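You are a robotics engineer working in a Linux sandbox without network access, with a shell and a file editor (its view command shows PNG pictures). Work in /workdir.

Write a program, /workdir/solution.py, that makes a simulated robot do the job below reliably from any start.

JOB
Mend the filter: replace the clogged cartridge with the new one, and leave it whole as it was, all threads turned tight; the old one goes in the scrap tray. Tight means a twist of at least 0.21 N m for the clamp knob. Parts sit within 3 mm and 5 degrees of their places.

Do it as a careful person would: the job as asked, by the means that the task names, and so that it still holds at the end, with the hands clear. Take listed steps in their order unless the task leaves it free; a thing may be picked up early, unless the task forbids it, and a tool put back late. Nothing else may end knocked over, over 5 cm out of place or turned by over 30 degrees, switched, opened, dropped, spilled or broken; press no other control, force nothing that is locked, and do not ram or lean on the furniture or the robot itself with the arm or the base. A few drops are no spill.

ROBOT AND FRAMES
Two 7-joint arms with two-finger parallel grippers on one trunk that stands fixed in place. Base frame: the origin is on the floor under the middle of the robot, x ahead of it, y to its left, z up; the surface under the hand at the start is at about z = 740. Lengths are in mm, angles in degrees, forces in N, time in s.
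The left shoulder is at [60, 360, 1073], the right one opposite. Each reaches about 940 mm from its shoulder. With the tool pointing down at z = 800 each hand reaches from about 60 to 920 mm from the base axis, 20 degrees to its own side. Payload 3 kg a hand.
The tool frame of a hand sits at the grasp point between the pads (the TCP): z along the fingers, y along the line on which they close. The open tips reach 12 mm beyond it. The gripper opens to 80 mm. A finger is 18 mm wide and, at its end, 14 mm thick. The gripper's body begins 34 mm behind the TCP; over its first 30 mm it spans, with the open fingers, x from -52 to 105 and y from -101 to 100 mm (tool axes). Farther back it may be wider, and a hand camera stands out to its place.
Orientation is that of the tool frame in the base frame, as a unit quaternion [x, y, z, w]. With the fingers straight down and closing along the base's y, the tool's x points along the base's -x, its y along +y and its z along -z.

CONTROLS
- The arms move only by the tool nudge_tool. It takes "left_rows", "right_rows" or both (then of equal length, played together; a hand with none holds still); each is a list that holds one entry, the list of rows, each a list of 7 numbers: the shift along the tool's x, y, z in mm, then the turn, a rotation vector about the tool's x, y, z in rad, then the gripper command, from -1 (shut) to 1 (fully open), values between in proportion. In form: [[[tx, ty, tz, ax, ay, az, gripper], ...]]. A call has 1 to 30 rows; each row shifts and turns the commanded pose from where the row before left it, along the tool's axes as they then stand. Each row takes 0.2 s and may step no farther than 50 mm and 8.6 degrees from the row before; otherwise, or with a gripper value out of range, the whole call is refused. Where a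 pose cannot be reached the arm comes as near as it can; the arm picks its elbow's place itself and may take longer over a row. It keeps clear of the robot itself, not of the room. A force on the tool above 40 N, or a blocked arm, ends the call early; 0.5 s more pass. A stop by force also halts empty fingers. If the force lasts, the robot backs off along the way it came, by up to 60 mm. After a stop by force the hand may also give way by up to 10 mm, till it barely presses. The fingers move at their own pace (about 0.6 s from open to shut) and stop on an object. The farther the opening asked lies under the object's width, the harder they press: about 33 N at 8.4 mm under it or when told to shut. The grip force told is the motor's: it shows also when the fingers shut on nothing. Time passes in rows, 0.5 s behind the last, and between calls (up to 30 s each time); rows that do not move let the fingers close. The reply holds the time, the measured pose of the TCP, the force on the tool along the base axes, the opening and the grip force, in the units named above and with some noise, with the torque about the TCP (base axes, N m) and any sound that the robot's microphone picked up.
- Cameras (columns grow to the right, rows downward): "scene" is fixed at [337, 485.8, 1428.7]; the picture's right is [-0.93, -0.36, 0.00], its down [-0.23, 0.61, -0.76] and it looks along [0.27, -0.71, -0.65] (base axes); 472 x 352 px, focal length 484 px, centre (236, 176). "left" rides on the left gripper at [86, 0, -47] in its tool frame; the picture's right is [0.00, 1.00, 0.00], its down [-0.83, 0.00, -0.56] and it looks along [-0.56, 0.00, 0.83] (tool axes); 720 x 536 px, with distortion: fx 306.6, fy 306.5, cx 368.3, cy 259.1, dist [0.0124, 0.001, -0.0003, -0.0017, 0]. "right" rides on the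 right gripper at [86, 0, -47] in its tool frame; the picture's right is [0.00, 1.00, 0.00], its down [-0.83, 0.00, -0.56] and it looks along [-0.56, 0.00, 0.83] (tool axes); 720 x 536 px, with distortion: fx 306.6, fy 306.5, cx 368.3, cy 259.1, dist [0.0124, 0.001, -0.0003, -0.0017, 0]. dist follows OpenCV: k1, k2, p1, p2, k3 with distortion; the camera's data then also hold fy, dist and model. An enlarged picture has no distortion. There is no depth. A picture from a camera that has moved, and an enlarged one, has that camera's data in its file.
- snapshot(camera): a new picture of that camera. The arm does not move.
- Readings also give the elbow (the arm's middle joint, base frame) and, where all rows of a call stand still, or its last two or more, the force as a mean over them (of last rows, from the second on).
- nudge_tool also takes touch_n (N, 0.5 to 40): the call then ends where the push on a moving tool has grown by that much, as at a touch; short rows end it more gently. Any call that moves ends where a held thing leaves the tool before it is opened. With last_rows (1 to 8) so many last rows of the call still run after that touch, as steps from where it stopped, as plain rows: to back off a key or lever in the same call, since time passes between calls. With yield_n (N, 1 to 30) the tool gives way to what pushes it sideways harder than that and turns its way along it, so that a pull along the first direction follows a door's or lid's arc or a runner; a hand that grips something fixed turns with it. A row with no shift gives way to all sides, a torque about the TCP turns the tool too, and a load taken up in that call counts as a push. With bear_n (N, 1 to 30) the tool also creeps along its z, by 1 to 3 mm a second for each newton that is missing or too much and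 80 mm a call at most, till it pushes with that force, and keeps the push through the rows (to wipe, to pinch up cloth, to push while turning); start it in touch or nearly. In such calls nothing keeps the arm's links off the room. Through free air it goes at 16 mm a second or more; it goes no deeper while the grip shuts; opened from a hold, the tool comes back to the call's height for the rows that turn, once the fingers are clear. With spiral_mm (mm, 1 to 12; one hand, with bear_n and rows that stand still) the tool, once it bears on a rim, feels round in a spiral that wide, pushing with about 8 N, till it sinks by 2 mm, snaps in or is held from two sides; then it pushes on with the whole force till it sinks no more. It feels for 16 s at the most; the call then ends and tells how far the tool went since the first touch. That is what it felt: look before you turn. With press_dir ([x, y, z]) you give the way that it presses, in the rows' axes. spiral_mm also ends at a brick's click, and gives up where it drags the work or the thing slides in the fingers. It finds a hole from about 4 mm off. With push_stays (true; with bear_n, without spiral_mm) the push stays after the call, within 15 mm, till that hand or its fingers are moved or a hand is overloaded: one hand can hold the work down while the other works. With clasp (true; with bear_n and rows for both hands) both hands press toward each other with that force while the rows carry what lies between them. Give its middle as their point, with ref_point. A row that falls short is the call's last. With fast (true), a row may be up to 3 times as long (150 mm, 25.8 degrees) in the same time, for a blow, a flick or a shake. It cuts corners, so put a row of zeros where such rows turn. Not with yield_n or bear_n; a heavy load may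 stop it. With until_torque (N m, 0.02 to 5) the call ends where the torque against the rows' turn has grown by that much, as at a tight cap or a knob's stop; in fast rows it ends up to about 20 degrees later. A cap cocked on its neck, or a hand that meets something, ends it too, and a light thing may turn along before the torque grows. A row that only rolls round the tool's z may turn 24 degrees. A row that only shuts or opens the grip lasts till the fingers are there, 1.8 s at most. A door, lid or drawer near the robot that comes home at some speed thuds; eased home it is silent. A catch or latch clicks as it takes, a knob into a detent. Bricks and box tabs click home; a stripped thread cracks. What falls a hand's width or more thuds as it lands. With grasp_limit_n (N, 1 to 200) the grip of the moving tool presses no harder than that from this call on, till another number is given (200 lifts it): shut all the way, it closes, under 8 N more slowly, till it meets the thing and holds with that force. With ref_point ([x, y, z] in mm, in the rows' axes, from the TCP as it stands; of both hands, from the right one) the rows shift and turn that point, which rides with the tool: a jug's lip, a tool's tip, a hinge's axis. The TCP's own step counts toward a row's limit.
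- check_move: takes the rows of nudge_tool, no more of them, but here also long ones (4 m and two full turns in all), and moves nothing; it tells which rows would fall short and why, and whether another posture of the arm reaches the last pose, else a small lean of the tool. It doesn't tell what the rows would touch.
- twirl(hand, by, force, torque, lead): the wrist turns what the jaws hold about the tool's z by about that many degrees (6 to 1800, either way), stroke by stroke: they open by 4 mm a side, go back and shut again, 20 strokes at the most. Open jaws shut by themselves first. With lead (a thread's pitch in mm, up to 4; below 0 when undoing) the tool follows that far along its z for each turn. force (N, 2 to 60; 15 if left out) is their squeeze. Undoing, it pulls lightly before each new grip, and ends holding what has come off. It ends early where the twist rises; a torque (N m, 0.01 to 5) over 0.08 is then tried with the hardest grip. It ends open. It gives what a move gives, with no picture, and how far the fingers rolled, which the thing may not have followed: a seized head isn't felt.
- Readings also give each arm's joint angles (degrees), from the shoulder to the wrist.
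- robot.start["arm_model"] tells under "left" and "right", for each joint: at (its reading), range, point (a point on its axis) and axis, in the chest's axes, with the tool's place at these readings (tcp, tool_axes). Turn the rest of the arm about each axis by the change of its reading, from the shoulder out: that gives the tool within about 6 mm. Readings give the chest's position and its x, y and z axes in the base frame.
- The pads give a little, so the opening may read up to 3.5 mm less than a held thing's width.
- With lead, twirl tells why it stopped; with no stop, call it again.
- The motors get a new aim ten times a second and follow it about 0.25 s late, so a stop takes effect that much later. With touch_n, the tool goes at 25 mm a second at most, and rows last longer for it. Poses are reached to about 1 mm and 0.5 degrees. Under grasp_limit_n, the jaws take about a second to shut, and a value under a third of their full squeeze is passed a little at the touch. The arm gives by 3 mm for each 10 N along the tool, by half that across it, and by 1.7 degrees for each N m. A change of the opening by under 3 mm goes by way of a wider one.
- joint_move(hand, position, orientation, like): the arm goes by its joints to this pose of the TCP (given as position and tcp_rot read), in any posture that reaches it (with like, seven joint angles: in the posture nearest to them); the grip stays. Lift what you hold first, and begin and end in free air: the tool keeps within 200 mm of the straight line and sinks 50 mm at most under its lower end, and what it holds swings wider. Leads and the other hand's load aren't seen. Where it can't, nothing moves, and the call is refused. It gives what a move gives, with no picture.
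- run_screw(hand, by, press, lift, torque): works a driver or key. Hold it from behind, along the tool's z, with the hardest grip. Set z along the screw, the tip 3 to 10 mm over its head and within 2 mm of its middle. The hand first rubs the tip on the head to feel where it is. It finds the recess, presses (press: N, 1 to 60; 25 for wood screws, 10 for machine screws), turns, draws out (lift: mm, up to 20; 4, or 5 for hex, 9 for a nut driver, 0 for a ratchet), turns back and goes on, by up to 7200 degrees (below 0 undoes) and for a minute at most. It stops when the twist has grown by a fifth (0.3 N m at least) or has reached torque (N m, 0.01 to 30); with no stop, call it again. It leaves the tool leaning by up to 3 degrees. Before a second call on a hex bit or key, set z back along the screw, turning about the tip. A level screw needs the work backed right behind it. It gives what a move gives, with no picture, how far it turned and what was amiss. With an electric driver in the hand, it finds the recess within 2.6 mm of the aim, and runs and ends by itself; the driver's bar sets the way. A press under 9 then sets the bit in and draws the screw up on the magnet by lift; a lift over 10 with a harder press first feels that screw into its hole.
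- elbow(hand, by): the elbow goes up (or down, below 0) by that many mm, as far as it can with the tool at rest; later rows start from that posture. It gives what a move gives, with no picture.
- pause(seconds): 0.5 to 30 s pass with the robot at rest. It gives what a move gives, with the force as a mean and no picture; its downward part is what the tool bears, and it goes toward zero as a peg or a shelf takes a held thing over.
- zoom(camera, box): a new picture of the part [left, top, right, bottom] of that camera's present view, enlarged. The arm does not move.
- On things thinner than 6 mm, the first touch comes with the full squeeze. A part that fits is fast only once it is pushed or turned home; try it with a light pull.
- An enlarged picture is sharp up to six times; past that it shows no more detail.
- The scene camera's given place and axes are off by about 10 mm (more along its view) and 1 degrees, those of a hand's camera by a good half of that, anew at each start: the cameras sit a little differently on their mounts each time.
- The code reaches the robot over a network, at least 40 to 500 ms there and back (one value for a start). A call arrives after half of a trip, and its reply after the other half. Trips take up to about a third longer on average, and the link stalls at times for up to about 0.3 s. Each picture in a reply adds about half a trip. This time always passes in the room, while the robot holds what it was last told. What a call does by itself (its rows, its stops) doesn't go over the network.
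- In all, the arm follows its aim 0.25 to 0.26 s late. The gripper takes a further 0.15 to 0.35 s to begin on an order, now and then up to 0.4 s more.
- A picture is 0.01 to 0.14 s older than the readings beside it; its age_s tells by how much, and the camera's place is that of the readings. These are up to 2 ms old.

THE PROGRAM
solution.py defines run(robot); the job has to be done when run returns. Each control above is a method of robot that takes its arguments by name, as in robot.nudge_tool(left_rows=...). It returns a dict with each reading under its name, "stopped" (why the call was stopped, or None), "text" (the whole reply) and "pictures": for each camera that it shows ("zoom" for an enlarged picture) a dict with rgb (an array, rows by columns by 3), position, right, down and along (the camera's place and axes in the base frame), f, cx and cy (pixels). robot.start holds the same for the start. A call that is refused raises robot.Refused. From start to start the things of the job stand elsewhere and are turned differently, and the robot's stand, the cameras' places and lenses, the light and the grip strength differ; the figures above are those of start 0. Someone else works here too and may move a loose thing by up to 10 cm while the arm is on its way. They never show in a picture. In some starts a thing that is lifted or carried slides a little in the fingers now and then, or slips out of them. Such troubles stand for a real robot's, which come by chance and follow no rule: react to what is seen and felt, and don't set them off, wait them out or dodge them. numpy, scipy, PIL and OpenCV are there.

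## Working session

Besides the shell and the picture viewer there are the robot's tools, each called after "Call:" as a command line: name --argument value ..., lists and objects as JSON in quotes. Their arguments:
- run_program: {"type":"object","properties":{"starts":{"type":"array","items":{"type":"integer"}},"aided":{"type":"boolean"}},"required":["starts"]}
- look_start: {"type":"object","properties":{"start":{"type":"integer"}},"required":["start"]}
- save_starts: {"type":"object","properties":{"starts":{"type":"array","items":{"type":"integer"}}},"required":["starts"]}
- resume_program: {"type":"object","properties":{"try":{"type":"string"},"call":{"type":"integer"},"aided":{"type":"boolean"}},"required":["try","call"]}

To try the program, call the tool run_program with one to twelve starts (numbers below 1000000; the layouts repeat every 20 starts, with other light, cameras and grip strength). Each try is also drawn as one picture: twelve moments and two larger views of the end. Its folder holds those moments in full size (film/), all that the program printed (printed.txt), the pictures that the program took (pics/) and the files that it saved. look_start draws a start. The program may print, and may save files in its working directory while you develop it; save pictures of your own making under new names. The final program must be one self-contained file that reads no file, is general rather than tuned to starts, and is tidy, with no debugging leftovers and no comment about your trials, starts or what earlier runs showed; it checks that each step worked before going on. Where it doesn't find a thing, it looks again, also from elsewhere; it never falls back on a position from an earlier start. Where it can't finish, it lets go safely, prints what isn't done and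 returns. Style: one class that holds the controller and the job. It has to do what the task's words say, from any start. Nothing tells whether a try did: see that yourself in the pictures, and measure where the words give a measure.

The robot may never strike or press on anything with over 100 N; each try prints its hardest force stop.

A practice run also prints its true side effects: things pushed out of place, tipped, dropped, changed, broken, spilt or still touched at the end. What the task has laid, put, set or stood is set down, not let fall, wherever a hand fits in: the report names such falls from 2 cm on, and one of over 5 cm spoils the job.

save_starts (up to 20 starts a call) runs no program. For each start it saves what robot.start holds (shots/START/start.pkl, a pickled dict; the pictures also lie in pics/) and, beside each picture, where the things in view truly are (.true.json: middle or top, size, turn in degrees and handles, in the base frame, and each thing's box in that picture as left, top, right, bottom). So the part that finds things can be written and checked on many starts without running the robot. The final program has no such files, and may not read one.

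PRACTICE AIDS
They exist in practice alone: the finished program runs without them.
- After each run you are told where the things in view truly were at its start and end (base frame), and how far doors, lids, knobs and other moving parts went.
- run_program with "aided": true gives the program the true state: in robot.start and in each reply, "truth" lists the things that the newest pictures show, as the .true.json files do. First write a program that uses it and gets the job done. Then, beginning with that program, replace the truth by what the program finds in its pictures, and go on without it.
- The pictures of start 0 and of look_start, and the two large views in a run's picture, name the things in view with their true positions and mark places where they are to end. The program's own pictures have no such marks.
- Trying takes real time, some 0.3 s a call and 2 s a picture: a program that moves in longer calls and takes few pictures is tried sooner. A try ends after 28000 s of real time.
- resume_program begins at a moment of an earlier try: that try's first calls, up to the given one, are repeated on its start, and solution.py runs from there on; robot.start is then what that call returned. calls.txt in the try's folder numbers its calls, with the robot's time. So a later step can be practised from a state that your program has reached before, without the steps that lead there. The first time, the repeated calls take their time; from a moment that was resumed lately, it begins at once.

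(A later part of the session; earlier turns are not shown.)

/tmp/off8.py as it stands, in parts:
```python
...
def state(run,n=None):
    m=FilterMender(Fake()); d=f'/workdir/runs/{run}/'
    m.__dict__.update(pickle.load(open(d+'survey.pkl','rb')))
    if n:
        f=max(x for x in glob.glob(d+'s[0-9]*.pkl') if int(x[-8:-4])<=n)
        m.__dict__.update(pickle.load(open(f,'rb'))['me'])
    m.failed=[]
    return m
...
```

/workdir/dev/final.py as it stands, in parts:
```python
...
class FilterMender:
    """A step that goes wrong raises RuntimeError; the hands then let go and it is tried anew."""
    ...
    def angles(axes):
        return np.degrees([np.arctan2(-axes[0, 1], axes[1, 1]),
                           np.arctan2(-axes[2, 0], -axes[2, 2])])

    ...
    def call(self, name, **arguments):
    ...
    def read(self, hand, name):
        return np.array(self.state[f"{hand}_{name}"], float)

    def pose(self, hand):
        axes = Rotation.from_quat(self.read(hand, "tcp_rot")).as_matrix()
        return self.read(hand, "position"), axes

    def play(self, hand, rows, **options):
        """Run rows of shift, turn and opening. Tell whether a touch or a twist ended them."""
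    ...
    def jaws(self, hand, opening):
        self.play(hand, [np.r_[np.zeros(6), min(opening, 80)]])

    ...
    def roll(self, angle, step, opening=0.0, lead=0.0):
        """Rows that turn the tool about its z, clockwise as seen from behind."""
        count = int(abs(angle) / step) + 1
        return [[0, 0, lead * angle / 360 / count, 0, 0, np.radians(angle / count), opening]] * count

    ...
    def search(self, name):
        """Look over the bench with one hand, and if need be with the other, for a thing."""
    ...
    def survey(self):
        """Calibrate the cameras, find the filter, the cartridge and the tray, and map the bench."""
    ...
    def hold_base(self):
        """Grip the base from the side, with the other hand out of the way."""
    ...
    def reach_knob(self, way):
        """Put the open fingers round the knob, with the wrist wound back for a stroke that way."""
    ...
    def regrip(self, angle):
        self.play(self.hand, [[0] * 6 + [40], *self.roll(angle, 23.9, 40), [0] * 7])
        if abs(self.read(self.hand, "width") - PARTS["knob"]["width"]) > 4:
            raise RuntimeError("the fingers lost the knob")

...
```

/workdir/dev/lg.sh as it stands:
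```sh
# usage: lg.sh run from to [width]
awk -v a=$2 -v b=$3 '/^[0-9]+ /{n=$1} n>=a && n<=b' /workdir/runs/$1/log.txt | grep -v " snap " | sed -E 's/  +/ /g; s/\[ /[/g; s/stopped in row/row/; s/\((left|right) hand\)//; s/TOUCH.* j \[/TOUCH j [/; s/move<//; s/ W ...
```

```bash
cd /workdir; for d in runs/023_*; do echo $d $(grep TWIST $d/log.txt | awk '{print $2}' | tail -4) "| leant:" $(grep -c -E "leant|hardest" $d/log.txt) "| heard:" $(grep -o "heard: [a-z]*" $d/log.txt | sort | uniq -c) "| bear" $(grep -c "thread_on" $d/log.txt); done; sh dev/lg.sh 023_start208 48 135 150
```

```text
runs/023_start200 0.255 0.285 0.342 0.385 | leant: 0 | heard: | bear 24
runs/023_start201 0.205 0.26 0.28 0.39 | leant: 0 | heard: | bear 35
runs/023_start202 0.225 0.252 0.345 0.378 | leant: 0 | heard: | bear 27
runs/023_start203 0.275 0.282 0.312 0.378 | leant: 0 | heard: | bear 31
runs/023_start204 0.252 0.288 0.282 0.382 | leant: 0 | heard: | bear 34
runs/023_start205 0.182 0.282 0.285 0.373 | leant: 0 | heard: | bear 32
runs/023_start206 0.272 0.213 0.255 0.38 | leant: 0 | heard: | bear 29
runs/023_start207 0.09 0.167 0.302 0.363 | leant: 0 | heard: | bear 25
runs/023_start208 0.243 0.28 -0.038 0.385 | leant: 0 | heard: | bear 32
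runs/023_start209 0.143 0.16 0.342 0.397 | leant: 0 | heard: | bear 33
runs/023_start210 0.212 0.262 0.202 0.39 | leant: 0 | heard: | bear 24
runs/023_start211 0.12 0.232 0.245 0.45 | leant: 0 | heard: | bear 28
48 t109 unscrew<remove l [612.8 285.7 907.3] [67. -0.] F [-2.7 -0.4 1.6] Tz -0.02 w 31.8 j [4 15 4 125 -2 40 76]
49 t113 regrip<unscrew<remove l [614.8 286.8 907.3] [-173. -0.] F [0.2 2.7 0.6] Tz 0.02 w 31.8 j [-30 19 38 125 -18 41 -152]
50 t116 unscrew<remove l [613.4 285.9 908.3] [67. -0.] F [-2.5 -0.6 0.2] Tz -0.01 w 31.8 j [2 15 6 125 -2 40 77]
51 t121 regrip<unscrew<remove l [614.8 286.9 908.8] [-173. -0.] F [0.2 2.7 1.7] Tz -0.02 w 31.8 j [-31 19 39 125 -19 42 -152]
52 t124 unscrew<remove l [613.3 285.6 909.8] [67. 0.] F [-3.2 -1. 0.7] Tz -0.03 w 31.7 j [4 15 4 125 -2 40 76]
53 t129 regrip<unscrew<remove l [615.1 286.5 909.7] [-173. 0.] F [0. 1.8 -0.9] Tz 0.02 w 31.7 j [-30 19 38 124 -17 42 -153]
54 t132 unscrew<remove l [612.8 285.8 910.6] [67. 0.] F [-3.6 -1.9 -0.6] Tz 0.01 w 31.7 j [5 15 3 125 -1 40 76]
55 t133 caught<unscrew l [613.2 285.4 910.6] [67. 0.] F [-3.8 -0.1 0.2] Tz 0.02 w 31.7 row 3 : TOUCH j [5 15 3 125 -2 41 76]
56 t135 caught<unscrew l [614.1 285.9 911.1] [67. 0.] F [-7.3 -1.4 3. ] Tz -0.02 w 31.7 j [5 15 3 125 -2 41 76]
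57 t140 regrip<unscrew<remove l [616.7 287.5 909.3] [-173. -0.] F [-0.2 0.1 0.3] Tz -0.03 w 31.9 j [-26 18 34 125 -15 41 -155]
58 t143 unscrew<remove l [614.2 286.1 910.8] [67. 0.] F [-4.6 -1.9 0.5] Tz -0.02 w 31.9 j [7 15 0 125 0 41 75]
59 t148 regrip<unscrew<remove l [615.8 287.6 910.6] [-173. -0.] F [0.1 0.1 1.4] Tz 0.02 w 31.7 j [-26 18 34 125 -15 41 -155]
60 t152 unscrew<remove l [614.6 286. 911.9] [67. 0.] F [-6.1 -1.9 4. ] Tz 0.0 w 31.7 j [7 15 0 125 -1 41 75]
61 t157 regrip<unscrew<remove l [616.6 287.1 912. ] [-173. -0.] F [-0.2 1.5 0.6] Tz -0.01 w 31.8 j [-23 17 31 124 -14 41 -156]
62 t160 unscrew<remove l [614.9 285.3 913.1] [67. 0.] F [-6. -2.4 2. ] Tz 0.08 w 31.8 j [9 15 -1 124 0 41 75]
63 t166 regrip<unscrew<remove l [615.5 286.5 913.7] [-173. -0.] F [0.9 3.1 0.8] Tz 0.0 w 31.7 j [-21 16 29 125 -12 41 -157]
64 t169 unscrew<remove l [614.1 286.5 914.7] [68. 0.] F [-4.7 -0.6 3. ] Tz -0.04 w 31.7 j [10 14 -3 125 1 41 75]
65 t170 caught<unscrew l [614.2 286.2 914.6] [68. 0.] F [-2.6 -0.2 -0.4] Tz 0.01 w 31.7 row 4 : TOUCH j [10 14 -3 125 1 41 75]
66 t172 caught<unscrew l [614.4 285.7 914.5] [68. 0.] F [-4.9 -0.6 4.9] Tz 0.03 w 31.7 j [10 14 -3 125 1 41 75]
67 t177 regrip<unscrew<remove l [616. 286.6 912.9] [-173. -0.] F [-0.1 0.8 -0.3] Tz -0.01 w 31.7 j [-20 16 28 125 -11 40 -157]
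68 t180 unscrew<remove l [614.5 286.1 913.6] [67. 0.] F [-2.9 0.6 0.8] Tz 0.01 w 31.7 j [11 14 -4 125 1 41 74]
69 t185 regrip<unscrew<remove l [615.5 287. 912.5] [-173. -1.] F [0.2 0.5 0.4] Tz 0.0 w 32.0 j [-19 16 26 125 -11 40 -158]
70 t188 unscrew<remove l [615.4 285.6 913.5] [68. 0.] F [-3.1 -0.8 -0.1] Tz 0.05 w 32.0 j [12 14 -4 125 2 40 74]
71 t190 caught<unscrew l [615.2 286.7 917.8] [68. 0.] F [0. -0.3 -0.4] Tz -0.01 w 32.0 j [12 14 -4 125 2 40 74]
72 t192 caught<unscrew l [614.6 286.4 912.3] [68. -0.] F [-1.1 -0.6 -1.7] Tz -0.03 w 32.0 j [12 15 -4 125 2 40 74]
73 t194 jaws<leave_knob<unscrew l [614.7 286.4 912.3] [68. -0.] F [-0.2 -0.2 -0.1] Tz 0.03 w 40.1 j [12 15 -4 125 2 40 74]
74 t196 leave_knob<unscrew l [614.2 285.8 945.7] [68. 0.] F [-0.5 0.3 0.3] Tz 0.0 w 40.1 j [12 11 -5 124 1 44 74]
 match base old plate hood 0.64 1.0 OK [614.9 286.4 740. ]
 locate base True [614.9 286.4 740. ]
 match knob 0.81 0.91 OK [615. 287.1 889. ]
 on_rod knob True [615. 287.1 889. ]
76 t199 go_high<rest l [613. 283.8 1060.2] [68. 0.] F [-0.1 0.2 0.9] Tz 0.01 w 40.1 j [12 2 -4 118 0 60 75]
77 t202 go_high<rest l [419.4 401.3 1149.6] [-0. 0.] F [-0.4 -0.1 0. ] Tz -0.01 w 40.1 j [12 -38 -15 141 -9 75 2]
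78 t203 jaws<free_base<leave_knob r [615.8 278.4 794.9] [-81. -82.] F [-0.2 -0. -0.8] Tz -0.02 w 79.7 j [27 81 27 50 78 51 50]
79 t206 free_base<leave_knob r [623. 229.2 863.4] [-81. -82.] F [-0.2 0.3 0.1] Tz 0.01 w 79.7 j [18 66 28 71 80 51 47]
80 t210 free_base<leave_knob r [625.3 229.9 1063.1] [-81. -82.] F [0.2 0. 0.2] Tz -0.01 w 79.7 j [16 46 31 78 79 50 61]
81 t214 go_high<rest r [419.7 -399.8 1154.5] [-0. -0.] F [-0.1 -0.9 0.1] Tz 0.02 w 79.7 j [-7 -36 0 140 0 76 -6]
82 t217 travel<travel l [615.1 286. 938.6] [-8. 1.] F [0.7 -0.6 -0.2] Tz 0.0 w 51.1 j [20 12 -12 125 4 43 -3]
 match base old plate hood knob 0.82 0.96 OK [614.8 285.9 740. ]
 locate knob True [614.9 286.5 889. ]
84 t219 take<remove l [615. 286.1 938.7] [-8. 1.] F [0.1 0. 0.5] Tz 0.05 w 51.1 j [20 12 -12 125 4 43 -3]
85 t221 feel<take l [616.6 287.1 915.3] [-7. 1.] F [0.2 0.1 -0.2] Tz 0.01 w 51.1 j [19 15 -12 125 5 40 -4]
 match knob 0.8 0.81 OK [615.4 286.1 889. ]
87 t223 settle<take l [614.6 286.1 913.8] [-8. 1.] F [-0.4 -0.1 0.1] Tz -0.01 w 51.1 j [20 14 -12 125 5 40 -3]
88 t225 settle<take l [615.9 286.9 913. ] [-7. 1.] F [0.2 -0. -0.4] Tz 0.03 w 51.1 j [19 15 -12 125 5 40 -4]
89 t226 settle<take l [615.5 285.9 912.8] [-7. 1.] F [0.1 -0.1 -0.2] Tz -0.01 w 51.1 j [20 15 -12 125 5 40 -3]
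90 t228 jaws<grip<take l [615.7 286.5 912.4] [-7. 1.] F [0.1 1.1 0.6] Tz 0.02 w 31.7 j [19 15 -12 125 5 40 -4]
91 t230 caught<take l [615.2 286. 912.4] [-7. 1.] F [0.6 0.8 -0.8] Tz 0.0 w 31.7 row 4 : TOUCH j [19 15 -12 125 5 40 -4]
92 t231 caught<take l [614.4 285.2 912.7] [-7. 1.] F [1.6 1.4 0.5] Tz -0.02 w 31.7 j [20 15 -12 126 5 39 -3]
MISHAP the knob is stuck
RECOVER set() ['old', 'plate', 'hood', 'knob']
93 t234 let_go<recover<recover l [614.2 285.1 912.7] [-7. 1.] F [1.5 0.8 0.7] Tz -0.04 w 31.7 j [19 15 -12 126 5 40 -4]
94 t235 jaws<let_go<recover l [613.8 285. 911.2] [-7. 1.] F [0.2 -0.1 0.8] Tz -0.02 w 47.7 j [20 15 -12 126 5 39 -3]
95 t237 let_go<recover l [614.7 285.1 937.5] [-8. 1.] F [0.1 0. 0.3] Tz -0.02 w 47.7 j [20 12 -12 125 3 42 -2]
96 t239 go_high<rest l [613.8 284. 1058.5] [-8. 1.] F [-0.5 0. 0.4] Tz 0.01 w 47.7 j [20 2 -12 118 0 59 0]
97 t242 go_high<rest l [417.6 399.8 1151.7] [-0. -0.] F [-0.5 0.3 0.2] Tz -0.01 w 47.7 j [12 -38 -15 141 -10 76 3]
STEP remove knob
98 check ['right_rows'] right hand would fall short: row 14 (row 14: joint 2 at its end (1 is at the shoulder); short by 8.0 mm and 0.0 degrees; no cl
99 check ['right_rows'] every row is in reach
 plan ('right', np.float64(99.33574431917275), False)
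100 t247 hold_base<unscrew r [626.9 230.5 1063.8] [-81. -82.] F [0.7 0.7 -0.3] Tz 0.02 w 79.7 j [16 46 30 78 78 50 62]
101 t254 feel<hold_base r [624.3 229.2 918.9] [-81. -82.] F [0.2 0. -0.5] Tz -0.03 w 79.7 j [17 59 30 75 80 50 50]
102 t257 feel<hold_base r [624.3 229.5 864.1] [-81. -82.] F [0.2 -0.1 0. ] Tz 0.0 w 79.7 j [18 66 29 70 79 51 47]
 match base old plate hood knob 0.6 0.89 OK [613.9 285.9 740. ]
 locate base True [613.9 285.9 740. ]
104 t261 feel<hold_base r [619. 258.3 814.8] [-81. -82.] F [0.1 -0.1 0.1] Tz 0.0 w 79.7 j [23 76 29 59 78 50 48]
105 t265 feel<hold_base r [614.6 279.4 795.9] [-81. -82.] F [0. 0. -0.3] Tz 0.01 w 79.7 j [27 81 28 51 77 50 50]
106 t266 settle<hold_base r [615.5 279.1 794.8] [-81. -82.] F [-0.3 -0.2 -0.2] Tz 0.0 w 79.7 j [27 82 28 50 77 50 50]
107 t268 settle<hold_base r [614.9 277.6 793. ] [-81. -82.] F [-0.2 -0.1 -0.3] Tz -0.01 w 79.7 j [26 82 28 51 77 50 50]
108 t270 jaws<grip<hold_base r [614.9 277.7 793. ] [-81. -82.] F [-0.1 0. 0.1] Tz 0.04 w 64.9 j [26 82 28 51 77 50 50]
109 t272 travel<travel l [614.4 286.9 935.8] [7. -0.] F [0.5 -0.2 -0.4] Tz 0.01 w 39.8 j [18 12 -11 124 3 44 13]
110 t274 reach_knob<unscrew l [614.6 286.8 936. ] [7. -0.] F [-0.2 -0.1 -0. ] Tz -0.01 w 39.8 j [18 12 -11 124 3 44 13]
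 match base old plate hood knob 0.8 0.96 OK [614.4 285.6 740. ]
 locate base True [614.4 285.6 740. ]
112 t281 reach_knob<unscrew l [614.6 286. 936.7] [-173. 0.] F [-0. -0. 0.1] Tz -0.04 w 39.8 j [-1 12 9 124 -4 44 -162]
 match base old plate hood knob 0.74 0.83 OK [613.2 285.5 740. ]
 locate base True [613.2 285.5 740. ]
114 t284 feel<reach_knob l [614.6 286.4 911.6] [-173. 0.] F [0.3 0.2 0.2] Tz 0.02 w 39.8 j [-1 15 9 125 -4 41 -162]
115 t286 settle<reach_knob l [614.2 285.3 911.6] [-173. 0.] F [0.2 -0.1 0.1] Tz 0.03 w 39.8 j [-1 15 9 125 -4 41 -162]
116 t287 settle<reach_knob l [614.6 286.3 912.7] [-173. 0.] F [0.2 -0.4 0.1] Tz -0.02 w 39.8 j [-1 15 9 125 -4 41 -162]
117 t289 settle<reach_knob l [615.7 285.9 912.7] [-173. 0.] F [0.1 0.1 0.2] Tz 0.0 w 39.8 j [-1 15 9 124 -4 41 -162]
118 t290 settle<reach_knob l [614.3 285.3 913.5] [-173. 0.] F [0. 0.2 0.6] Tz -0.03 w 39.8 j [-1 15 9 125 -4 41 -162]
119 t292 settle<reach_knob l [613.3 285.6 912.5] [-173. 0.] F [0.2 -0.3 0.1] Tz -0.01 w 39.8 j [-1 15 9 125 -4 41 -162]
120 t293 jaws<grip<reach_knob l [613.3 286.1 912.6] [-173. 0.] F [-0.5 1.1 0.3] Tz 0.01 w 31.8 j [-1 15 9 125 -4 41 -162]
121 t296 unscrew<remove l [613.9 285.3 913.4] [66. 0.] F [-0.5 0.9 3.1] Tz -0.61 w 31.8 j [31 16 -23 125 9 41 68]
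122 t297 caught<unscrew l [613.6 285.6 913.4] [66. 0.] F [1.6 0.2 -0.4] Tz -0.22 w 31.8 row 3 : TOUCH j [30 16 -23 125 9 41 68]
123 t299 caught<unscrew l [613. 285.6 913.5] [67. 0.] F [2.1 -0.6 -2.3] Tz -0.19 w 31.8 j [30 15 -23 125 9 41 68]
124 t303 regrip<unscrew<remove l [613.3 284.9 915.1] [-173. -0.] F [0.1 -3.2 0.1] Tz 0.0 w 31.9 j [-1 14 9 125 -4 41 -163]
125 t306 unscrew<remove l [612.8 285.6 915.9] [68. 0.] F [-1.8 -3.8 1.4] Tz -0.01 w 31.9 j [30 15 -23 125 8 41 69]
126 t308 caught<unscrew l [612.8 285.3 918.2] [67. 0.] F [-0.3 -2.9 -1.2] Tz -0.02 w 31.9 j [30 15 -23 125 8 41 70]
127 t310 caught<unscrew l [613. 285.5 915.6] [67. 0.] F [-1.5 -3.9 1.1] Tz -0.02 w 31.9 j [30 15 -23 125 8 41 69]
128 t312 jaws<leave_knob<unscrew l [612.9 285.4 915.6] [67. 0.] F [-0.3 -0.7 0. ] Tz 0.01 w 40.0 j [30 15 -22 125 8 41 69]
129 t314 leave_knob<unscrew l [613.7 286.6 946.5] [67. 0.] F [0.1 0.1 0.5] Tz 0.02 w 40.0 j [30 12 -23 124 6 45 70]
 match base old plate hood 0.61 0.89 OK [613.3 283.5 740. ]
 locate base True [613.3 283.5 740. ]
 match knob 0.83 0.97 OK [613.3 283.6 889. ]
 on_rod knob True [613.3 283.6 889. ]
131 t317 go_high<rest l [613.9 287.3 1061.2] [67. 0.] F [-0.1 0. 0.4] Tz 0.02 w 40.0 j [31 3 -23 117 1 60 74]
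132 t320 go_high<rest l [418.2 396.3 1152.5] [1. -0.] F [-0.6 0.3 0.1] Tz 0.01 w 40.0 j [30 -42 -28 140 -18 79 13]
133 t321 jaws<free_base<leave_knob r [614.1 276.8 792.7] [-80. -82.] F [-0.1 0.3 0.1] Tz 0.0 w 80.1 j [27 82 28 50 76 51 50]
134 t324 free_base<leave_knob r [623. 230. 864.] [-80. -82.] F [-0.2 -0.1 -0.1] Tz 0.02 w 80.1 j [18 67 30 70 78 51 47]
135 t327 free_base<leave_knob r [622.5 231.2 1062.8] [-80. -82.] F [0.1 -0.3 0.4] Tz 0.0 w 80.1 j [15 46 32 78 77 50 61]
```

View /workdir/runs/023_start208/film.png

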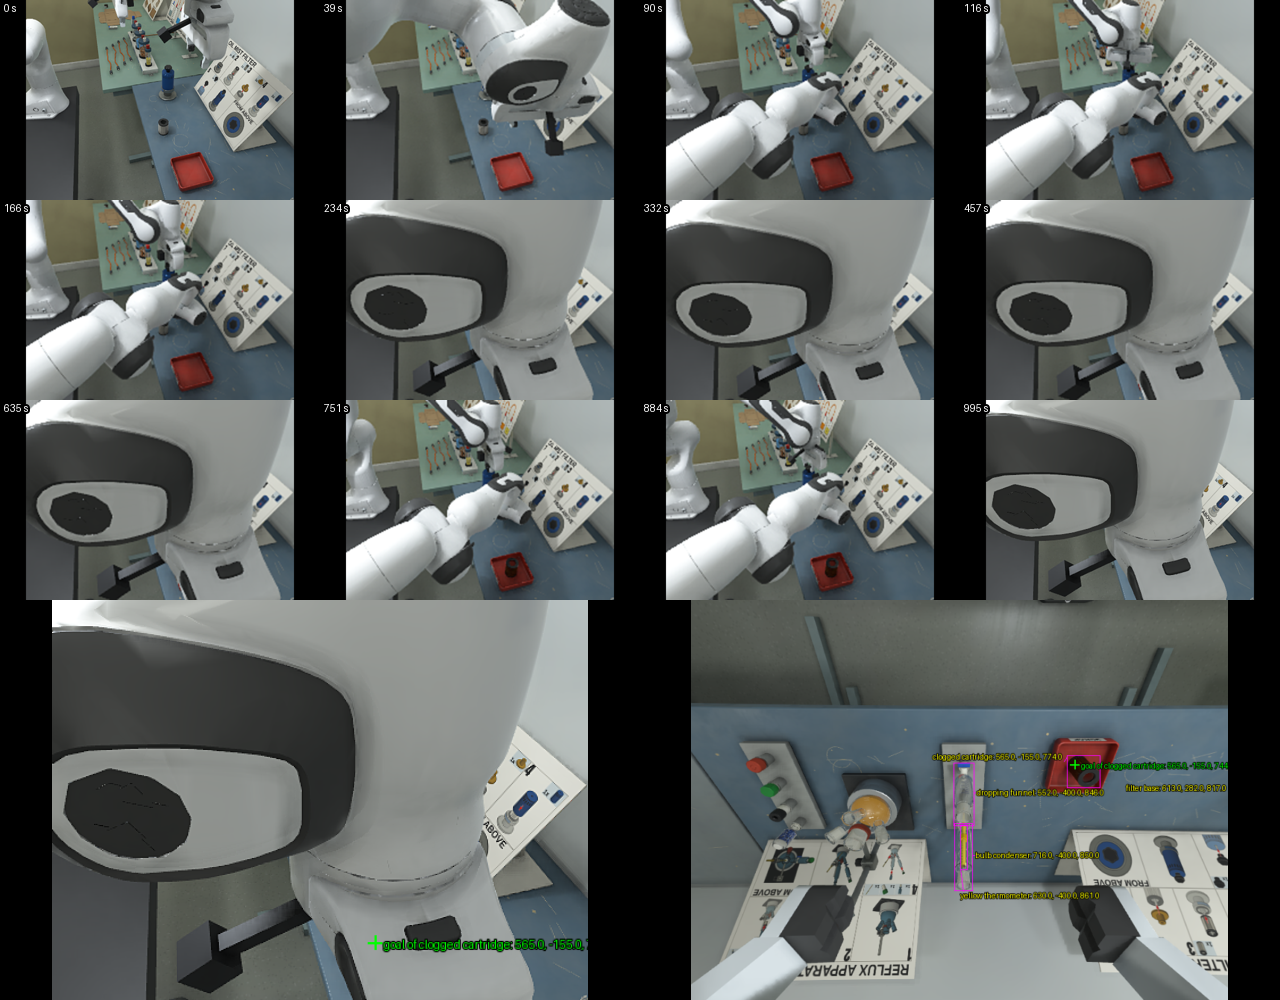

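```bash
cd /workdir; grep -A400 "STEP tighten" runs/023_start208/log.txt | grep -v -E " snap |twist<" | tail -48 | sed -E 's/  +/ /g; s/\[ /[/g; s/stopped in row/row/; s/\((left|right) hand\)//; s/ j \[.*//; s/ W[0-9]+//' | cut -c1-170; for d in runs/023_*; do echo $d $(grep TWIST $d/log.txt | awk '{print $2}'); done
```

```text
352 t850 wring<tighten l [612.8 281.6 912.6] [44. 0.] F [1.9 -0.3 -0.4] Tz 0.35 w 31.7
 TWIST 0.148
357 t857 wring<tighten l [613.5 281.9 912.7] [34. 0.] F [2.1 1.3 -2.8] Tz 0.44 w 31.7
 TWIST 0.258
362 t864 wring<tighten l [613.6 282. 912.7] [30. -0.] F [0.6 1.9 0. ] Tz 0.52 w 31.7
 TWIST 0.292
367 t871 wring<tighten l [612.8 282.2 912.7] [26. 0.] F [2.9 -0.1 -0.5] Tz 0.6 w 31.7
 TWIST 0.33
372 t877 wring<tighten l [612.8 281.8 912.7] [23. 0.] F [3.5 0.5 0.3] Tz 0.64 w 31.7
 TWIST 0.332
377 t884 wring<tighten l [612.9 281.8 912.5] [20. 0.] F [2.2 -0.6 0. ] Tz 0.58 w 31.4
 TWIST 0.335
382 t891 wring<tighten l [612.9 281.4 912.5] [17. 0.] F [-0.2 1. -0.2] Tz 0.53 w 31.5
 TWIST 0.305
387 t897 wring<tighten l [613.2 282. 912.5] [14. -0.] F [-0.1 0.1 -0.4] Tz 0.53 w 31.6
 TWIST 0.31
392 t904 wring<tighten l [613.1 281.3 912.9] [11. 0.] F [-1.1 1.3 0. ] Tz 0.52 w 32.1
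 TWIST 0.322
397 t911 wring<tighten l [612.9 281.8 913.1] [8. 0.] F [-0.6 0.5 -2.8] Tz 0.42 w 32.0
 TWIST 0.158
402 t918 wring<tighten l [612.7 281. 913.1] [-2. 0.] F [-0.2 2.6 0.1] Tz 0.53 w 31.9
 TWIST 0.178
407 t925 wring<tighten l [612.4 281.4 913. ] [-11. -0.] F [-2. 2.3 0.6] Tz 0.58 w 31.8
 TWIST 0.265
412 t931 wring<tighten l [611.8 281.6 913. ] [-16. 0.] F [-0.3 2.4 -2.6] Tz 0.5 w 31.5
 TWIST 0.148
417 t938 wring<tighten l [612.8 282.1 912.9] [-26. 0.] F [-0.7 2.6 0.2] Tz 0.46 w 31.5
 TWIST 0.162
422 t946 wring<tighten l [613.1 282.3 912.9] [-36. 0.] F [0.1 2.6 -0.1] Tz 0.52 w 31.6
 TWIST 0.243
427 t952 wring<tighten l [612.9 282.2 913. ] [-42. 0.] F [0.3 2.2 -1.4] Tz 0.33 w 31.6
 TWIST 0.28
432 t959 wring<tighten l [612.8 281.6 913.1] [-46. 0.] F [1.1 2.8 1.6] Tz 0.35 w 31.4
 TWIST -0.038
437 t966 wring<tighten l [613.5 281.6 913.5] [-55. -0.] F [2.4 2.4 -0.8] Tz 0.69 w 31.3
 TWIST 0.385
442 t975 jaws<leave_knob<tighten l [613. 281.2 912.3] [-57. 0.] F [-0.1 0.2 0. ] Tz 0.01 w 39.9
443 t977 move<leave_knob<tighten l [613.6 281.2 945.2] [-57. 0.] F [-0.3 0.2 -0.2] Tz 0.0 w 39.9
 match base new plate hood 0.76 0.95 OK [614. 281.1 740. ]
 locate base True [614. 281.1 740. ]
 match knob 0.85 0.97 OK [614.1 280.6 882.8]
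 on_rod knob True [614.1 280.6 883. ]
445 t979 move<go_high<rest l [611.2 282.6 1061.4] [-57. 0.] F [-0.2 0.1 0.5] Tz -0.01 w 39.9
446 t982 move<go_high<rest l [419.9 400.7 1148.5] [0. 0.] F [-0.2 0.1 0. ] Tz -0.03 w 39.9
447 t984 jaws<free_base<leave_knob r [615.4 273.1 794.1] [-76. -82.] F [-0. 0.1 -0.1] Tz 0.01 w 80.1
448 t987 move<free_base<leave_knob r [627.7 223.9 865.3] [-76. -82.] F [0. -0.1 0.3] Tz 0.02 w 80.1
449 t990 move<free_base<leave_knob r [627.3 224.9 1064.2] [-76. -82.] F [-0.1 0. 0.1] Tz 0.01 w 80.1
450 t994 move<go_high<rest r [415.4 -398.5 1155.8] [-0. -0.] F [0.1 -1. 0.1] Tz -0.02 w 80.1
runs/023_start200 0.003 0.06 0.185 0.19 0.255 0.285 0.342 0.385
runs/023_start201 0.04 0.065 0.162 0.205 0.26 0.28 0.39
runs/023_start202 -0.003 0.09 0.14 0.18 0.248 0.34 0.3 0.308 0.305 0.285 0.225 0.252 0.345 0.378
runs/023_start203 0.012 0.145 0.205 0.275 0.282 0.312 0.378
runs/023_start204 0.042 0.108 0.148 0.252 0.288 0.282 0.382
runs/023_start205 -0.035 0.11 0.153 0.182 0.282 0.285 0.373
runs/023_start206 0.0 0.102 0.175 0.235 0.272 0.213 0.255 0.38
runs/023_start207 -0.042 0.068 0.09 0.167 0.302 0.363
runs/023_start208 -0.05 0.148 0.258 0.292 0.33 0.332 0.335 0.305 0.31 0.322 0.158 0.178 0.265 0.148 0.162 0.243 0.28 -0.038 0.385
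runs/023_start209 -0.058 0.085 0.143 0.16 0.342 0.397
runs/023_start210 0.055 0.06 0.155 0.212 0.262 0.202 0.39
runs/023_start211 0.02 0.07 0.12 0.232 0.245 0.45
```

```bash
cd /workdir; for s in 208 202 206 211 200; do echo == $s; grep -A400 "STEP tighten" runs/023_start$s/log.txt | grep -E "wring|tighten" | grep -v -E "snap|reach_knob|hold_base|leave_knob" | tail -90 | python3 -c "
import sys,re
o=''
for l in sys.stdin:
    m=re.search(r'W\d+ (\S+) [lr] \[([^\]]*)\] \[([^\]]*)\].*Tz (\S+) w (\S+)',l)
    if not m: continue
    if m[1].startswith('twist'): o+=' '+m[4]
    else: o+='\n'+m[1][:7]+' z'+m[2].split()[2]+' yaw'+m[3].split()[0]+' w'+m[5]+' T'+m[4]+(' STOP' if 'stopped' in l else '')+' |'
print('\n'.join(o.split('\n')[-21:] if '$s'=='208' else o.split('\n')[-15 if '$s'=='202' else -10:]))
"; done
```

```text
== 208

wring<t z912.6 yaw44. w31.7 T0.35 | 0.25 0.13 0.18 0.03
wring<t z912.7 yaw34. w31.7 T0.44 | 0.31 0.19 0.25 0.28
wring<t z912.7 yaw30. w31.7 T0.52 | 0.34 0.32 0.25 0.26
wring<t z912.7 yaw26. w31.7 T0.6 | 0.36 0.45 0.14 0.37
wring<t z912.7 yaw23. w31.7 T0.64 | 0.45 0.26 0.23 0.39
wring<t z912.5 yaw20. w31.4 T0.58 | 0.53 0.42 0.19 0.2
wring<t z912.5 yaw17. w31.5 T0.53 | 0.42 0.34 0.28 0.18
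wring<t z912.5 yaw14. w31.6 T0.53 | 0.29 0.38 0.45 0.12
wring<t z912.9 yaw11. w32.1 T0.52 | 0.47 0.33 0.17 0.32
wring<t z913.1 yaw8. w32.0 T0.42 | 0.38 0.07 0.08 0.1
wring<t z913.1 yaw-2. w31.9 T0.53 | 0.34 0.18 0.2 -0.01
wring<t z913. yaw-11. w31.8 T0.58 | 0.22 0.39 0.41 0.04
wring<t z913. yaw-16. w31.5 T0.5 | 0.25 0.25 0.05 0.04
wring<t z912.9 yaw-26. w31.5 T0.46 | 0.22 0.11 0.32 0.0
wring<t z912.9 yaw-36. w31.6 T0.52 | 0.31 0.14 0.4 0.12
wring<t z913. yaw-42. w31.6 T0.33 | 0.42 0.39 0.31 0.0
wring<t z913.1 yaw-46. w31.4 T0.35 | 0.06 0.13 -0.16 -0.18
wring<t z913.5 yaw-55. w31.3 T0.69 | 0.49 0.42 0.38 0.25
== 202
tighten z912.4 yaw-156. w31.4 T0.0 STOP |
regrip< z912.5 yaw-156. w31.4 T-0.06 | 0.01 0.01 -0.05 0.02
wring<t z912.5 yaw-166. w31.4 T0.18 | 0.12 0.05 0.07 0.12
wring<t z912.5 yaw-176. w31.4 T0.34 | 0.1 0.23 0.12 0.11
wring<t z912.7 yaw174. w31.4 T0.36 | 0.36 0.17 0.12 0.07
wring<t z912.9 yaw166. w31.4 T0.54 | 0.33 0.16 0.3 0.2
wring<t z912.5 yaw160. w31.4 T0.48 | 0.53 0.3 0.33 0.2
wring<t z912.6 yaw157. w31.5 T0.57 | 0.37 0.24 0.26 0.33
wring<t z912.6 yaw154. w31.6 T0.53 | 0.42 0.26 0.3 0.25
wring<t z912.7 yaw151. w31.7 T0.39 | 0.36 0.27 0.29 0.3
wring<t z912.7 yaw148. w31.7 T0.44 | 0.42 0.23 0.25 0.24
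wring<t z912.7 yaw144. w31.4 T0.38 | 0.29 0.25 0.21 0.15
wring<t z912.7 yaw137. w31.4 T0.48 | 0.27 0.31 0.18 0.25
wring<t z912.7 yaw132. w31.9 T0.69 | 0.6 0.32 0.22 0.24
wring<t z912.7 yaw129. w31.3 T0.59 | 0.47 0.39 0.38 0.27
== 206
regrip< z910.3 yaw-158. w31.7 T0.02 |
tighten z910.3 yaw-165. w31.7 T0.07 STOP |
regrip< z910.3 yaw-165. w31.7 T-0.03 | 0.01 -0.01 0.01 -0.01
wring<t z910.3 yaw-174. w31.7 T0.2 | 0.16 0.08 0.12 0.05
wring<t z910.3 yaw176. w31.7 T0.38 | 0.25 0.22 0.13 0.1
wring<t z910.3 yaw167. w31.7 T0.41 | 0.28 0.24 0.23 0.19
wring<t z910.4 yaw161. w31.5 T0.49 | 0.35 0.34 0.25 0.15
wring<t z910.3 yaw156. w31.5 T0.42 | 0.28 0.26 0.16 0.15
wring<t z910.4 yaw149. w31.5 T0.63 | 0.48 0.22 0.22 0.1
wring<t z910.3 yaw144. w31.5 T0.71 | 0.5 0.36 0.42 0.24
== 211
regrip< z913. yaw-161. w31.9 T0.03 |
tighten z912.6 yaw-42. w31.9 T0.09 |
regrip< z912.5 yaw-161. w31.3 T-0.03 |
tighten z912.5 yaw-166. w31.3 T-0.04 STOP |
regrip< z912.5 yaw-166. w31.3 T0.02 | 0.11 0.04 0.02 -0.09
wring<t z912.5 yaw-175. w31.3 T0.18 | 0.16 0.02 0.11 -0.01
wring<t z912.5 yaw175. w31.3 T0.31 | 0.25 0.05 -0.02 0.2
wring<t z912.5 yaw166. w31.3 T0.42 | 0.34 0.17 0.26 0.16
wring<t z912.5 yaw159. w31.3 T0.38 | 0.33 0.27 0.14 0.24
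wring<t z912.4 yaw154. w31.7 T0.58 | 0.57 0.48 0.35 0.4
== 200
regrip< z912.2 yaw-171. w31.6 T0.03 |
tighten z912.1 yaw-178. w31.6 T0.01 STOP |
regrip< z912.1 yaw-179. w31.6 T0.14 | 0.1 -0.06 -0.09 0.06
wring<t z912.1 yaw172. w31.6 T0.14 | 0.14 -0.01 0.08 0.03
wring<t z912. yaw162. w31.6 T0.28 | 0.28 0.17 0.08 0.21
wring<t z912. yaw153. w31.6 T0.43 | 0.3 0.13 0.23 0.1
wring<t z912. yaw145. w31.6 T0.55 | 0.38 0.27 0.26 0.11
wring<t z912. yaw140. w31.6 T0.43 | 0.44 0.3 0.21 0.19
wring<t z912. yaw136. w31.6 T0.55 | 0.44 0.31 0.21 0.41
wring<t z912.2 yaw133. w31.9 T0.67 | 0.39 0.34 0.38 0.43
```

```bash
cd /workdir; grep -l crack runs/*/log.txt runs/*/printed.txt 2>/dev/null; ls runs | head -30 | tr '\n' ' '; echo; tail -60 dev/exp2.py; for d in runs/02[23]_*; do echo -n "$(grep -m1 -E 'W[0-9]+ unscrew' $d/log.txt | grep -o 'Tz [-0-9.]*') "; done; echo;  for d in runs/02[123]_*; do echo -n "$(grep -E 'wring' $d/log.txt | grep -o 'Tz [-0-9.]*' | awk '{print $2}' | sort -g | tail -1)/$(grep -c TWIST $d/log.txt) "; done
```

```text
002_start0 003_start0 004_start0 005_start0 005_start2 005_start7 006_start0 007_start0 008_start0 009_start0 010_start0 011_start0 012_start0 013_start0 013_start1 013_start10 013_start11 013_start2 013_start3 013_start4 013_start5 013_start6 013_start7 013_start8 013_start9 014_start1 015_start12 015_start13 016_start14 016_start16 
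def run(robot):
    m=FilterMender(robot); hand='left'
    m.go_high('right',REST); m.go_high('left',REST)
    for x,y in ((480,250),(620,200),(560,50),(680,50),(520,-100)):
        p=np.array([x,y,765.]); az=m.azimuth(hand,p)
        for tilt in(-50,32):
            out=''
            for d in range(-210,121,30):
                poses=[m.aimed(hand)]
                for pose in ([x,y,960,az+d,0],[x,y,960,az+d,tilt],[x,y,760,az+d,tilt]):
                    poses+=list(m.waypoints(hand,poses[-1],pose,100,20))
                rows=[[*map(float,row[:6]),1.0] for row in m.rows(hand,poses[1:])]
                t=m.call('check_move',left_rows=[rows])['text']
                out+='  ok ' if 'short' not in t else '  st ' if 'stretched' in t else '  j'+t.split('joint ')[1][0]+' ' if 'joint ' in t else '  ?? '
            print(x,y,tilt,out)
    print(list(range(-210,121,30)))
Tz 0.02 Tz 0.07 Tz 0.0 Tz 0.06 Tz -0.02 Tz 0.07 Tz 0.0 Tz 0.01 Tz -0.06 Tz 0.01 Tz 0.03 Tz -0.05 Tz -0.05 Tz 0.03 Tz 0.03 Tz 0.01 Tz -0.03 Tz 0.02 Tz -0.03 Tz -0.01 Tz -0.02 Tz 0.07 Tz 0.01 Tz -0.02 
/0 /0 /0 /0 0.64/6 0.69/7 0.63/9 /0 /0 /0 /0 /0 0.78/8 0.61/7 0.66/10 0.57/13 0.55/8 0.67/9 0.52/7 0.66/9 0.62/6 0.68/6 0.69/9 /0 0.67/8 0.56/7 0.69/14 0.64/7 0.65/7 0.63/7 0.71/8 0.48/6 0.69/19 0.58/6 0.56/7 0.58/6 
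```

```bash
cd /workdir; cat > dev/exp3.py <<'E'


def run(robot):
    m=FilterMender(robot); m.survey(); m.hold_base(); m.reach_knob(0.01); h=m.hand
    L=open('log.txt','w',buffering=1)
    def ang():
        T={t['name']:t for t in m.call('snapshot',camera=h)['truth']}
        g=lambda n: next((v for k,v in T.get(n,{}).items() if 'turn' in k or 'yaw' in k),None)
        return g('clamp knob'),g('filter base')
    def steps(tag,a,n):
        for i in range(n):
            m.play(h,m.roll(a,3)); t=[m.state[h+'_torque'][2]]+[m.call('pause',seconds=0.5)[h+'_torque'][2] for _ in range(3)]
            print(tag,round(m.angles(m.pose(h)[1])[0],1),ang(),m.read(h,'width'),t,file=L)
    print(ang(),file=L)
    steps('undo',-4,12); m.regrip(0.1); steps('tight',5,20); m.regrip(0.1); steps('undo',-4,16)
    m.jaws(h,40)
E
cat dev/final.py dev/exp3.py > solution.py
```

```text
(no output)
```

Call:
run_program --starts '[208,202,211]' --aided true

```text
start 208: the program ran to its end; ended at 393 s after 290 calls; force stops 0; side effects: mf base is still touched; picture: runs/024_start208/film.png
truly, at the start (base frame, mm): filter base middle [612.0, 286.0, 817.0], turned -111.0 degrees; new cartridge middle [524.0, 57.0, 770.0], turned 74.0 degrees; filter hood middle [612.0, 286.0, 839.0], turned -111.0 degrees; clamp knob middle [612.0, 286.0, 897.0], turned -111.0 degrees; scrap top [565.0, -155.0, 744.0], turned -90.0 degrees; scrap tray middle [565.0, -155.0, 754.0], turned -90.0 degrees
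truly, at the end (base frame, mm): filter base middle [612.0, 287.0, 817.0], turned -108.0 degrees; new cartridge middle [524.0, 57.0, 770.0], turned 74.0 degrees; pressure plate middle [613.0, 286.0, 866.0], turned -108.0 degrees; filter hood middle [612.0, 287.0, 839.0], turned -108.0 degrees; clamp knob middle [612.0, 287.0, 897.0], turned -98.0 degrees; clogged cartridge middle [613.0, 286.0, 825.0], turned -108.0 degrees; scrap top [565.0, -155.0, 744.0], turned -90.0 degrees; leaflet middle [856.0, 93.0, 873.0], turned -91.0 degrees; hose plug middle [355.0, 565.0, 747.0], turned -180.0 degrees; hose plug middle [400.0, 600.0, 747.0], turned -180.0 degrees; hose plug middle [445.0, 645.0, 747.0], turned -180.0 degrees; scrap tray middle [565.0, -155.0, 754.0], turned -90.0 degrees

start 202: the program ran to its end; ended at 404 s after 288 calls; force stops 0; side effects: mf base is still touched; picture: runs/024_start202/film.png
truly, at the start (base frame, mm): filter base middle [584.0, 180.0, 817.0], turned -110.0 degrees; new cartridge middle [609.0, 36.0, 770.0], turned -79.0 degrees; filter hood middle [584.0, 180.0, 839.0], turned -110.0 degrees; clamp knob middle [584.0, 180.0, 897.0], turned -110.0 degrees; scrap top [565.0, -155.0, 744.0], turned -90.0 degrees; scrap tray middle [565.0, -155.0, 754.0], turned -90.0 degrees; leaflet middle [787.0, -53.0, 873.0], turned -83.0 degrees; yellow thermometer middle [630.0, -400.0, 861.0], turned -90.0 degrees; dropping funnel middle [552.0, -400.0, 846.0], turned -90.0 degrees; bulb condenser middle [716.0, -400.0, 850.0], turned -90.0 degrees
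truly, at the end (base frame, mm): filter base middle [584.0, 180.0, 817.0], turned -112.0 degrees; new cartridge middle [609.0, 36.0, 770.0], turned -79.0 degrees; filter hood middle [584.0, 180.0, 839.0], turned -111.0 degrees; clamp knob middle [584.0, 180.0, 897.0], turned -88.0 degrees; scrap top [565.0, -155.0, 744.0], turned -90.0 degrees; leaflet middle [787.0, -53.0, 873.0], turned -83.0 degrees; scrap tray middle [565.0, -155.0, 754.0], turned -90.0 degrees

start 211: the program ran to its end; ended at 353 s after 309 calls; force stops 0; side effects: mf base is still touched; picture: runs/024_start211/film.png
truly, at the start (base frame, mm): filter base middle [626.0, 21.0, 817.0], turned -166.0 degrees; new cartridge middle [593.0, 123.0, 770.0], turned -25.0 degrees; filter hood middle [626.0, 21.0, 839.0], turned -166.0 degrees; clamp knob middle [626.0, 21.0, 897.0], turned -166.0 degrees; scrap top [565.0, -155.0, 744.0], turned -90.0 degrees; dropping funnel middle [552.0, -400.0, 846.0], turned -90.0 degrees; yellow thermometer middle [630.0, -400.0, 861.0], turned -90.0 degrees; scrap tray middle [565.0, -155.0, 754.0], turned -90.0 degrees; bulb condenser middle [716.0, -400.0, 850.0], turned -90.0 degrees; glassware holder middle [630.0, -400.0, 782.0], turned -90.0 degrees
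truly, at the end (base frame, mm): filter base middle [626.0, 21.0, 818.0], turned -167.0 degrees; new cartridge middle [515.0, -41.0, 770.0], turned -121.0 degrees; filter hood middle [627.0, 21.0, 839.0], turned -167.0 degrees; clamp knob middle [626.0, 21.0, 897.0], turned -145.0 degrees; scrap top [565.0, -155.0, 744.0], turned -90.0 degrees; scrap tray middle [565.0, -155.0, 754.0], turned -90.0 degrees; leaflet middle [842.0, -30.0, 873.0], turned -99.0 degrees; yellow thermometer middle [630.0, -400.0, 861.0], turned -90.0 degrees; glassware holder middle [630.0, -400.0, 782.0], turned -90.0 degrees; dropping funnel middle [552.0, -400.0, 846.0], turned -90.0 degrees; bulb condenser middle [716.0, -400.0, 850.0], turned -90.0 degrees
```

```bash
cd /workdir; for s in 208 211; do echo == $s; cat runs/024_start$s/log.txt | tr -d ','; done
```

```text
== 208
(-110.0 -110.0)
undo -47.4 (-106.0 -110.0) 32.2 [-0.1 -0.07 0.04 -0.04]
undo -43.2 (-102.0 -110.0) 32.2 [-0.03 -0.01 0.04 -0.08]
undo -39.6 (-98.0 -110.0) 32.2 [-0.05 -0.05 -0.08 -0.08]
undo -35.3 (-94.0 -110.0) 32.2 [-0.02 0.01 0.04 -0.03]
undo -31.3 (-90.0 -110.0) 32.2 [0.03 0.01 -0.02 0.0]
undo -27.7 (-86.0 -110.0) 32.2 [-0.06 -0.03 0.03 -0.01]
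undo -23.4 (-82.0 -110.0) 32.2 [-0.02 0.05 0.0 -0.04]
undo -19.6 (-79.0 -110.0) 32.2 [0.0 0.0 0.07 -0.01]
undo -15.6 (-75.0 -110.0) 32.2 [-0.05 0.0 0.0 -0.05]
undo -11.4 (-71.0 -110.0) 32.2 [-0.02 0.02 0.04 0.02]
undo -7.3 (-67.0 -110.0) 31.8 [-0.01 0.0 -0.07 0.0]
undo -3.6 (-63.0 -110.0) 31.7 [-0.03 0.07 0.0 -0.04]
tight -8.3 (-67.0 -110.0) 31.7 [0.04 -0.02 -0.02 0.04]
tight -13.4 (-73.0 -110.0) 31.7 [0.0 0.02 0.02 0.03]
tight -18.3 (-78.0 -110.0) 31.8 [-0.02 0.04 0.02 0.02]
tight -23.5 (-83.0 -110.0) 31.8 [-0.02 0.02 0.0 0.0]
tight -28.4 (-88.0 -110.0) 31.8 [0.02 -0.03 0.02 -0.02]
tight -33.4 (-93.0 -110.0) 31.8 [0.03 -0.03 0.0 0.02]
tight -38.4 (-98.0 -110.0) 31.8 [0.0 0.07 0.0 -0.04]
tight -43.3 (-102.0 -110.0) 31.8 [0.07 0.03 -0.03 0.02]
tight -48.5 (-107.0 -110.0) 31.8 [0.12 0.07 0.0 -0.02]
tight -53.3 (-112.0 -110.0) 31.8 [0.1 0.05 0.03 0.0]
tight -58.2 (-117.0 -110.0) 31.8 [0.16 0.15 0.09 0.14]
tight -63.2 (-122.0 -110.0) 31.8 [0.18 0.2 0.11 0.08]
tight -68.2 (-127.0 -110.0) 31.8 [0.24 0.2 0.11 0.07]
tight -73.2 (-131.0 -110.0) 31.8 [0.26 0.25 0.26 0.19]
tight -78.1 (-135.0 -110.0) 31.8 [0.37 0.25 0.25 0.2]
tight -83.1 (-139.0 -110.0) 31.8 [0.48 0.37 0.13 0.33]
tight -88.2 (-144.0 -110.0) 31.8 [0.59 0.27 0.18 0.33]
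tight -93.0 (-147.0 -110.0) 31.8 [0.6 0.32 0.19 0.37]
tight -97.9 (-151.0 -110.0) 31.7 [0.63 0.59 0.43 0.25]
tight -102.9 (-155.0 -110.0) 31.7 [0.63 0.55 0.33 0.28]
undo -100.0 (-153.0 -109.0) 31.7 [-0.37 -0.29 -0.28 -0.19]
undo -96.1 (-152.0 -109.0) 31.6 [-0.47 -0.23 -0.14 -0.02]
undo -91.9 (-150.0 -109.0) 31.6 [-0.54 -0.36 -0.4 -0.08]
undo -87.7 (-146.0 -108.0) 31.6 [-0.56 -0.49 -0.25 -0.3]
undo -84.0 (-143.0 -108.0) 31.6 [-0.51 -0.22 -0.15 -0.22]
undo -79.7 (-138.0 -108.0) 31.6 [-0.42 -0.17 -0.1 -0.23]
undo -75.9 (-135.0 -108.0) 31.6 [-0.3 -0.37 0.0 -0.25]
undo -71.8 (-131.0 -108.0) 31.6 [-0.2 -0.28 -0.27 -0.22]
undo -67.8 (-127.0 -108.0) 31.6 [-0.32 -0.08 0.05 -0.2]
undo -63.8 (-123.0 -108.0) 31.6 [-0.3 -0.05 -0.15 0.05]
undo -59.7 (-118.0 -108.0) 31.6 [-0.15 -0.12 -0.13 0.04]
undo -55.5 (-114.0 -108.0) 31.6 [-0.14 -0.18 -0.16 0.0]
undo -51.7 (-110.0 -108.0) 31.6 [-0.17 0.06 -0.16 -0.16]
undo -47.6 (-106.0 -108.0) 31.6 [0.02 0.14 -0.09 0.14]
undo -43.5 (-102.0 -108.0) 31.6 [-0.1 0.07 -0.06 -0.08]
undo -39.6 (-98.0 -108.0) 31.6 [-0.07 0.03 -0.06 0.06]
== 211
(-166.0 -166.0)
undo 83.7 (-162.0 -166.0) 31.9 [-0.11 0.04 0.0 -0.03]
undo 87.9 (-158.0 -166.0) 31.9 [-0.07 0.01 -0.07 0.05]
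undo 91.8 (-154.0 -166.0) 31.9 [0.01 -0.07 0.06 0.02]
undo 96.0 (-150.0 -166.0) 31.9 [-0.01 0.0 0.02 -0.01]
undo 99.7 (-146.0 -166.0) 31.9 [0.02 0.09 0.07 0.0]
undo 103.8 (-142.0 -166.0) 31.9 [0.02 0.03 -0.02 -0.01]
undo 107.7 (-138.0 -166.0) 31.9 [0.01 0.04 0.02 -0.06]
undo 111.8 (-134.0 -166.0) 31.9 [-0.05 0.05 0.05 0.01]
undo 115.7 (-130.0 -166.0) 31.9 [-0.01 0.02 0.03 0.01]
undo 120.1 (-126.0 -166.0) 31.9 [-0.06 -0.03 0.02 0.03]
undo 124.0 (-122.0 -166.0) 31.9 [-0.05 -0.02 0.04 0.02]
undo 127.8 (-118.0 -166.0) 31.9 [0.07 -0.02 -0.04 -0.02]
tight 122.9 (-123.0 -166.0) 31.9 [0.03 0.01 0.05 0.0]
tight 117.7 (-128.0 -166.0) 32.0 [0.06 -0.01 0.01 0.05]
tight 112.7 (-133.0 -166.0) 32.0 [0.02 0.05 0.04 0.03]
tight 107.9 (-138.0 -166.0) 32.0 [0.04 0.04 -0.04 -0.01]
tight 102.8 (-143.0 -166.0) 32.0 [0.04 0.01 0.06 0.04]
tight 97.9 (-148.0 -166.0) 32.0 [0.01 0.05 -0.01 -0.01]
tight 92.8 (-153.0 -166.0) 32.0 [0.06 0.05 0.0 0.07]
tight 87.7 (-158.0 -166.0) 32.0 [0.05 0.03 0.09 -0.06]
tight 83.1 (-162.0 -166.0) 32.0 [0.08 0.12 0.13 0.13]
tight 78.0 (-167.0 -166.0) 31.9 [0.07 0.07 0.0 0.11]
tight 72.9 (-172.0 -166.0) 31.9 [0.18 0.05 0.15 0.05]
tight 68.0 (-177.0 -166.0) 31.9 [0.25 0.03 0.15 -0.05]
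tight 62.9 (178.0 -167.0) 31.9 [0.31 0.21 0.23 -0.04]
tight 58.0 (173.0 -167.0) 31.9 [0.16 0.12 0.26 0.33]
tight 52.9 (168.0 -167.0) 31.9 [0.44 0.24 0.24 0.0]
tight 48.2 (164.0 -167.0) 31.9 [0.47 0.49 0.02 0.2]
tight 43.1 (159.0 -167.0) 31.9 [0.42 0.42 0.03 0.04]
tight 38.2 (155.0 -167.0) 31.8 [0.53 0.09 0.34 0.41]
tight 33.4 (155.0 -167.0) 31.9 [0.4 0.42 0.32 0.02]
tight 28.2 (152.0 -167.0) 31.8 [0.55 0.38 0.31 0.29]
undo 31.2 (156.0 -166.0) 31.8 [-0.57 -0.25 -0.17 -0.08]
undo 35.2 (159.0 -166.0) 31.8 [-0.56 -0.3 -0.35 -0.08]
undo 39.4 (163.0 -166.0) 31.8 [-0.48 -0.32 -0.07 -0.27]
undo 43.4 (167.0 -166.0) 31.8 [-0.41 -0.31 -0.29 -0.26]
undo 47.3 (171.0 -166.0) 31.8 [-0.37 -0.22 -0.23 -0.15]
undo 51.4 (175.0 -166.0) 31.8 [-0.25 -0.08 -0.26 0.07]
undo 55.5 (179.0 -166.0) 31.8 [-0.23 -0.08 -0.14 0.03]
undo 59.4 (-177.0 -166.0) 31.8 [-0.15 -0.18 -0.11 -0.02]
undo 63.3 (-173.0 -166.0) 31.8 [-0.1 -0.11 -0.02 -0.13]
undo 67.4 (-169.0 -167.0) 31.8 [-0.13 -0.08 -0.04 -0.09]
undo 71.8 (-165.0 -167.0) 31.8 [-0.17 -0.05 -0.12 0.03]
undo 75.5 (-161.0 -167.0) 31.8 [-0.08 0.04 -0.04 -0.03]
undo 79.6 (-157.0 -167.0) 31.8 [-0.05 -0.05 0.05 -0.08]
undo 83.7 (-153.0 -167.0) 31.8 [-0.04 -0.05 0.01 0.0]
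undo 87.6 (-149.0 -167.0) 31.8 [-0.01 0.03 0.05 0.05]
undo 91.6 (-145.0 -167.0) 31.8 [-0.05 -0.02 0.04 -0.02]
```

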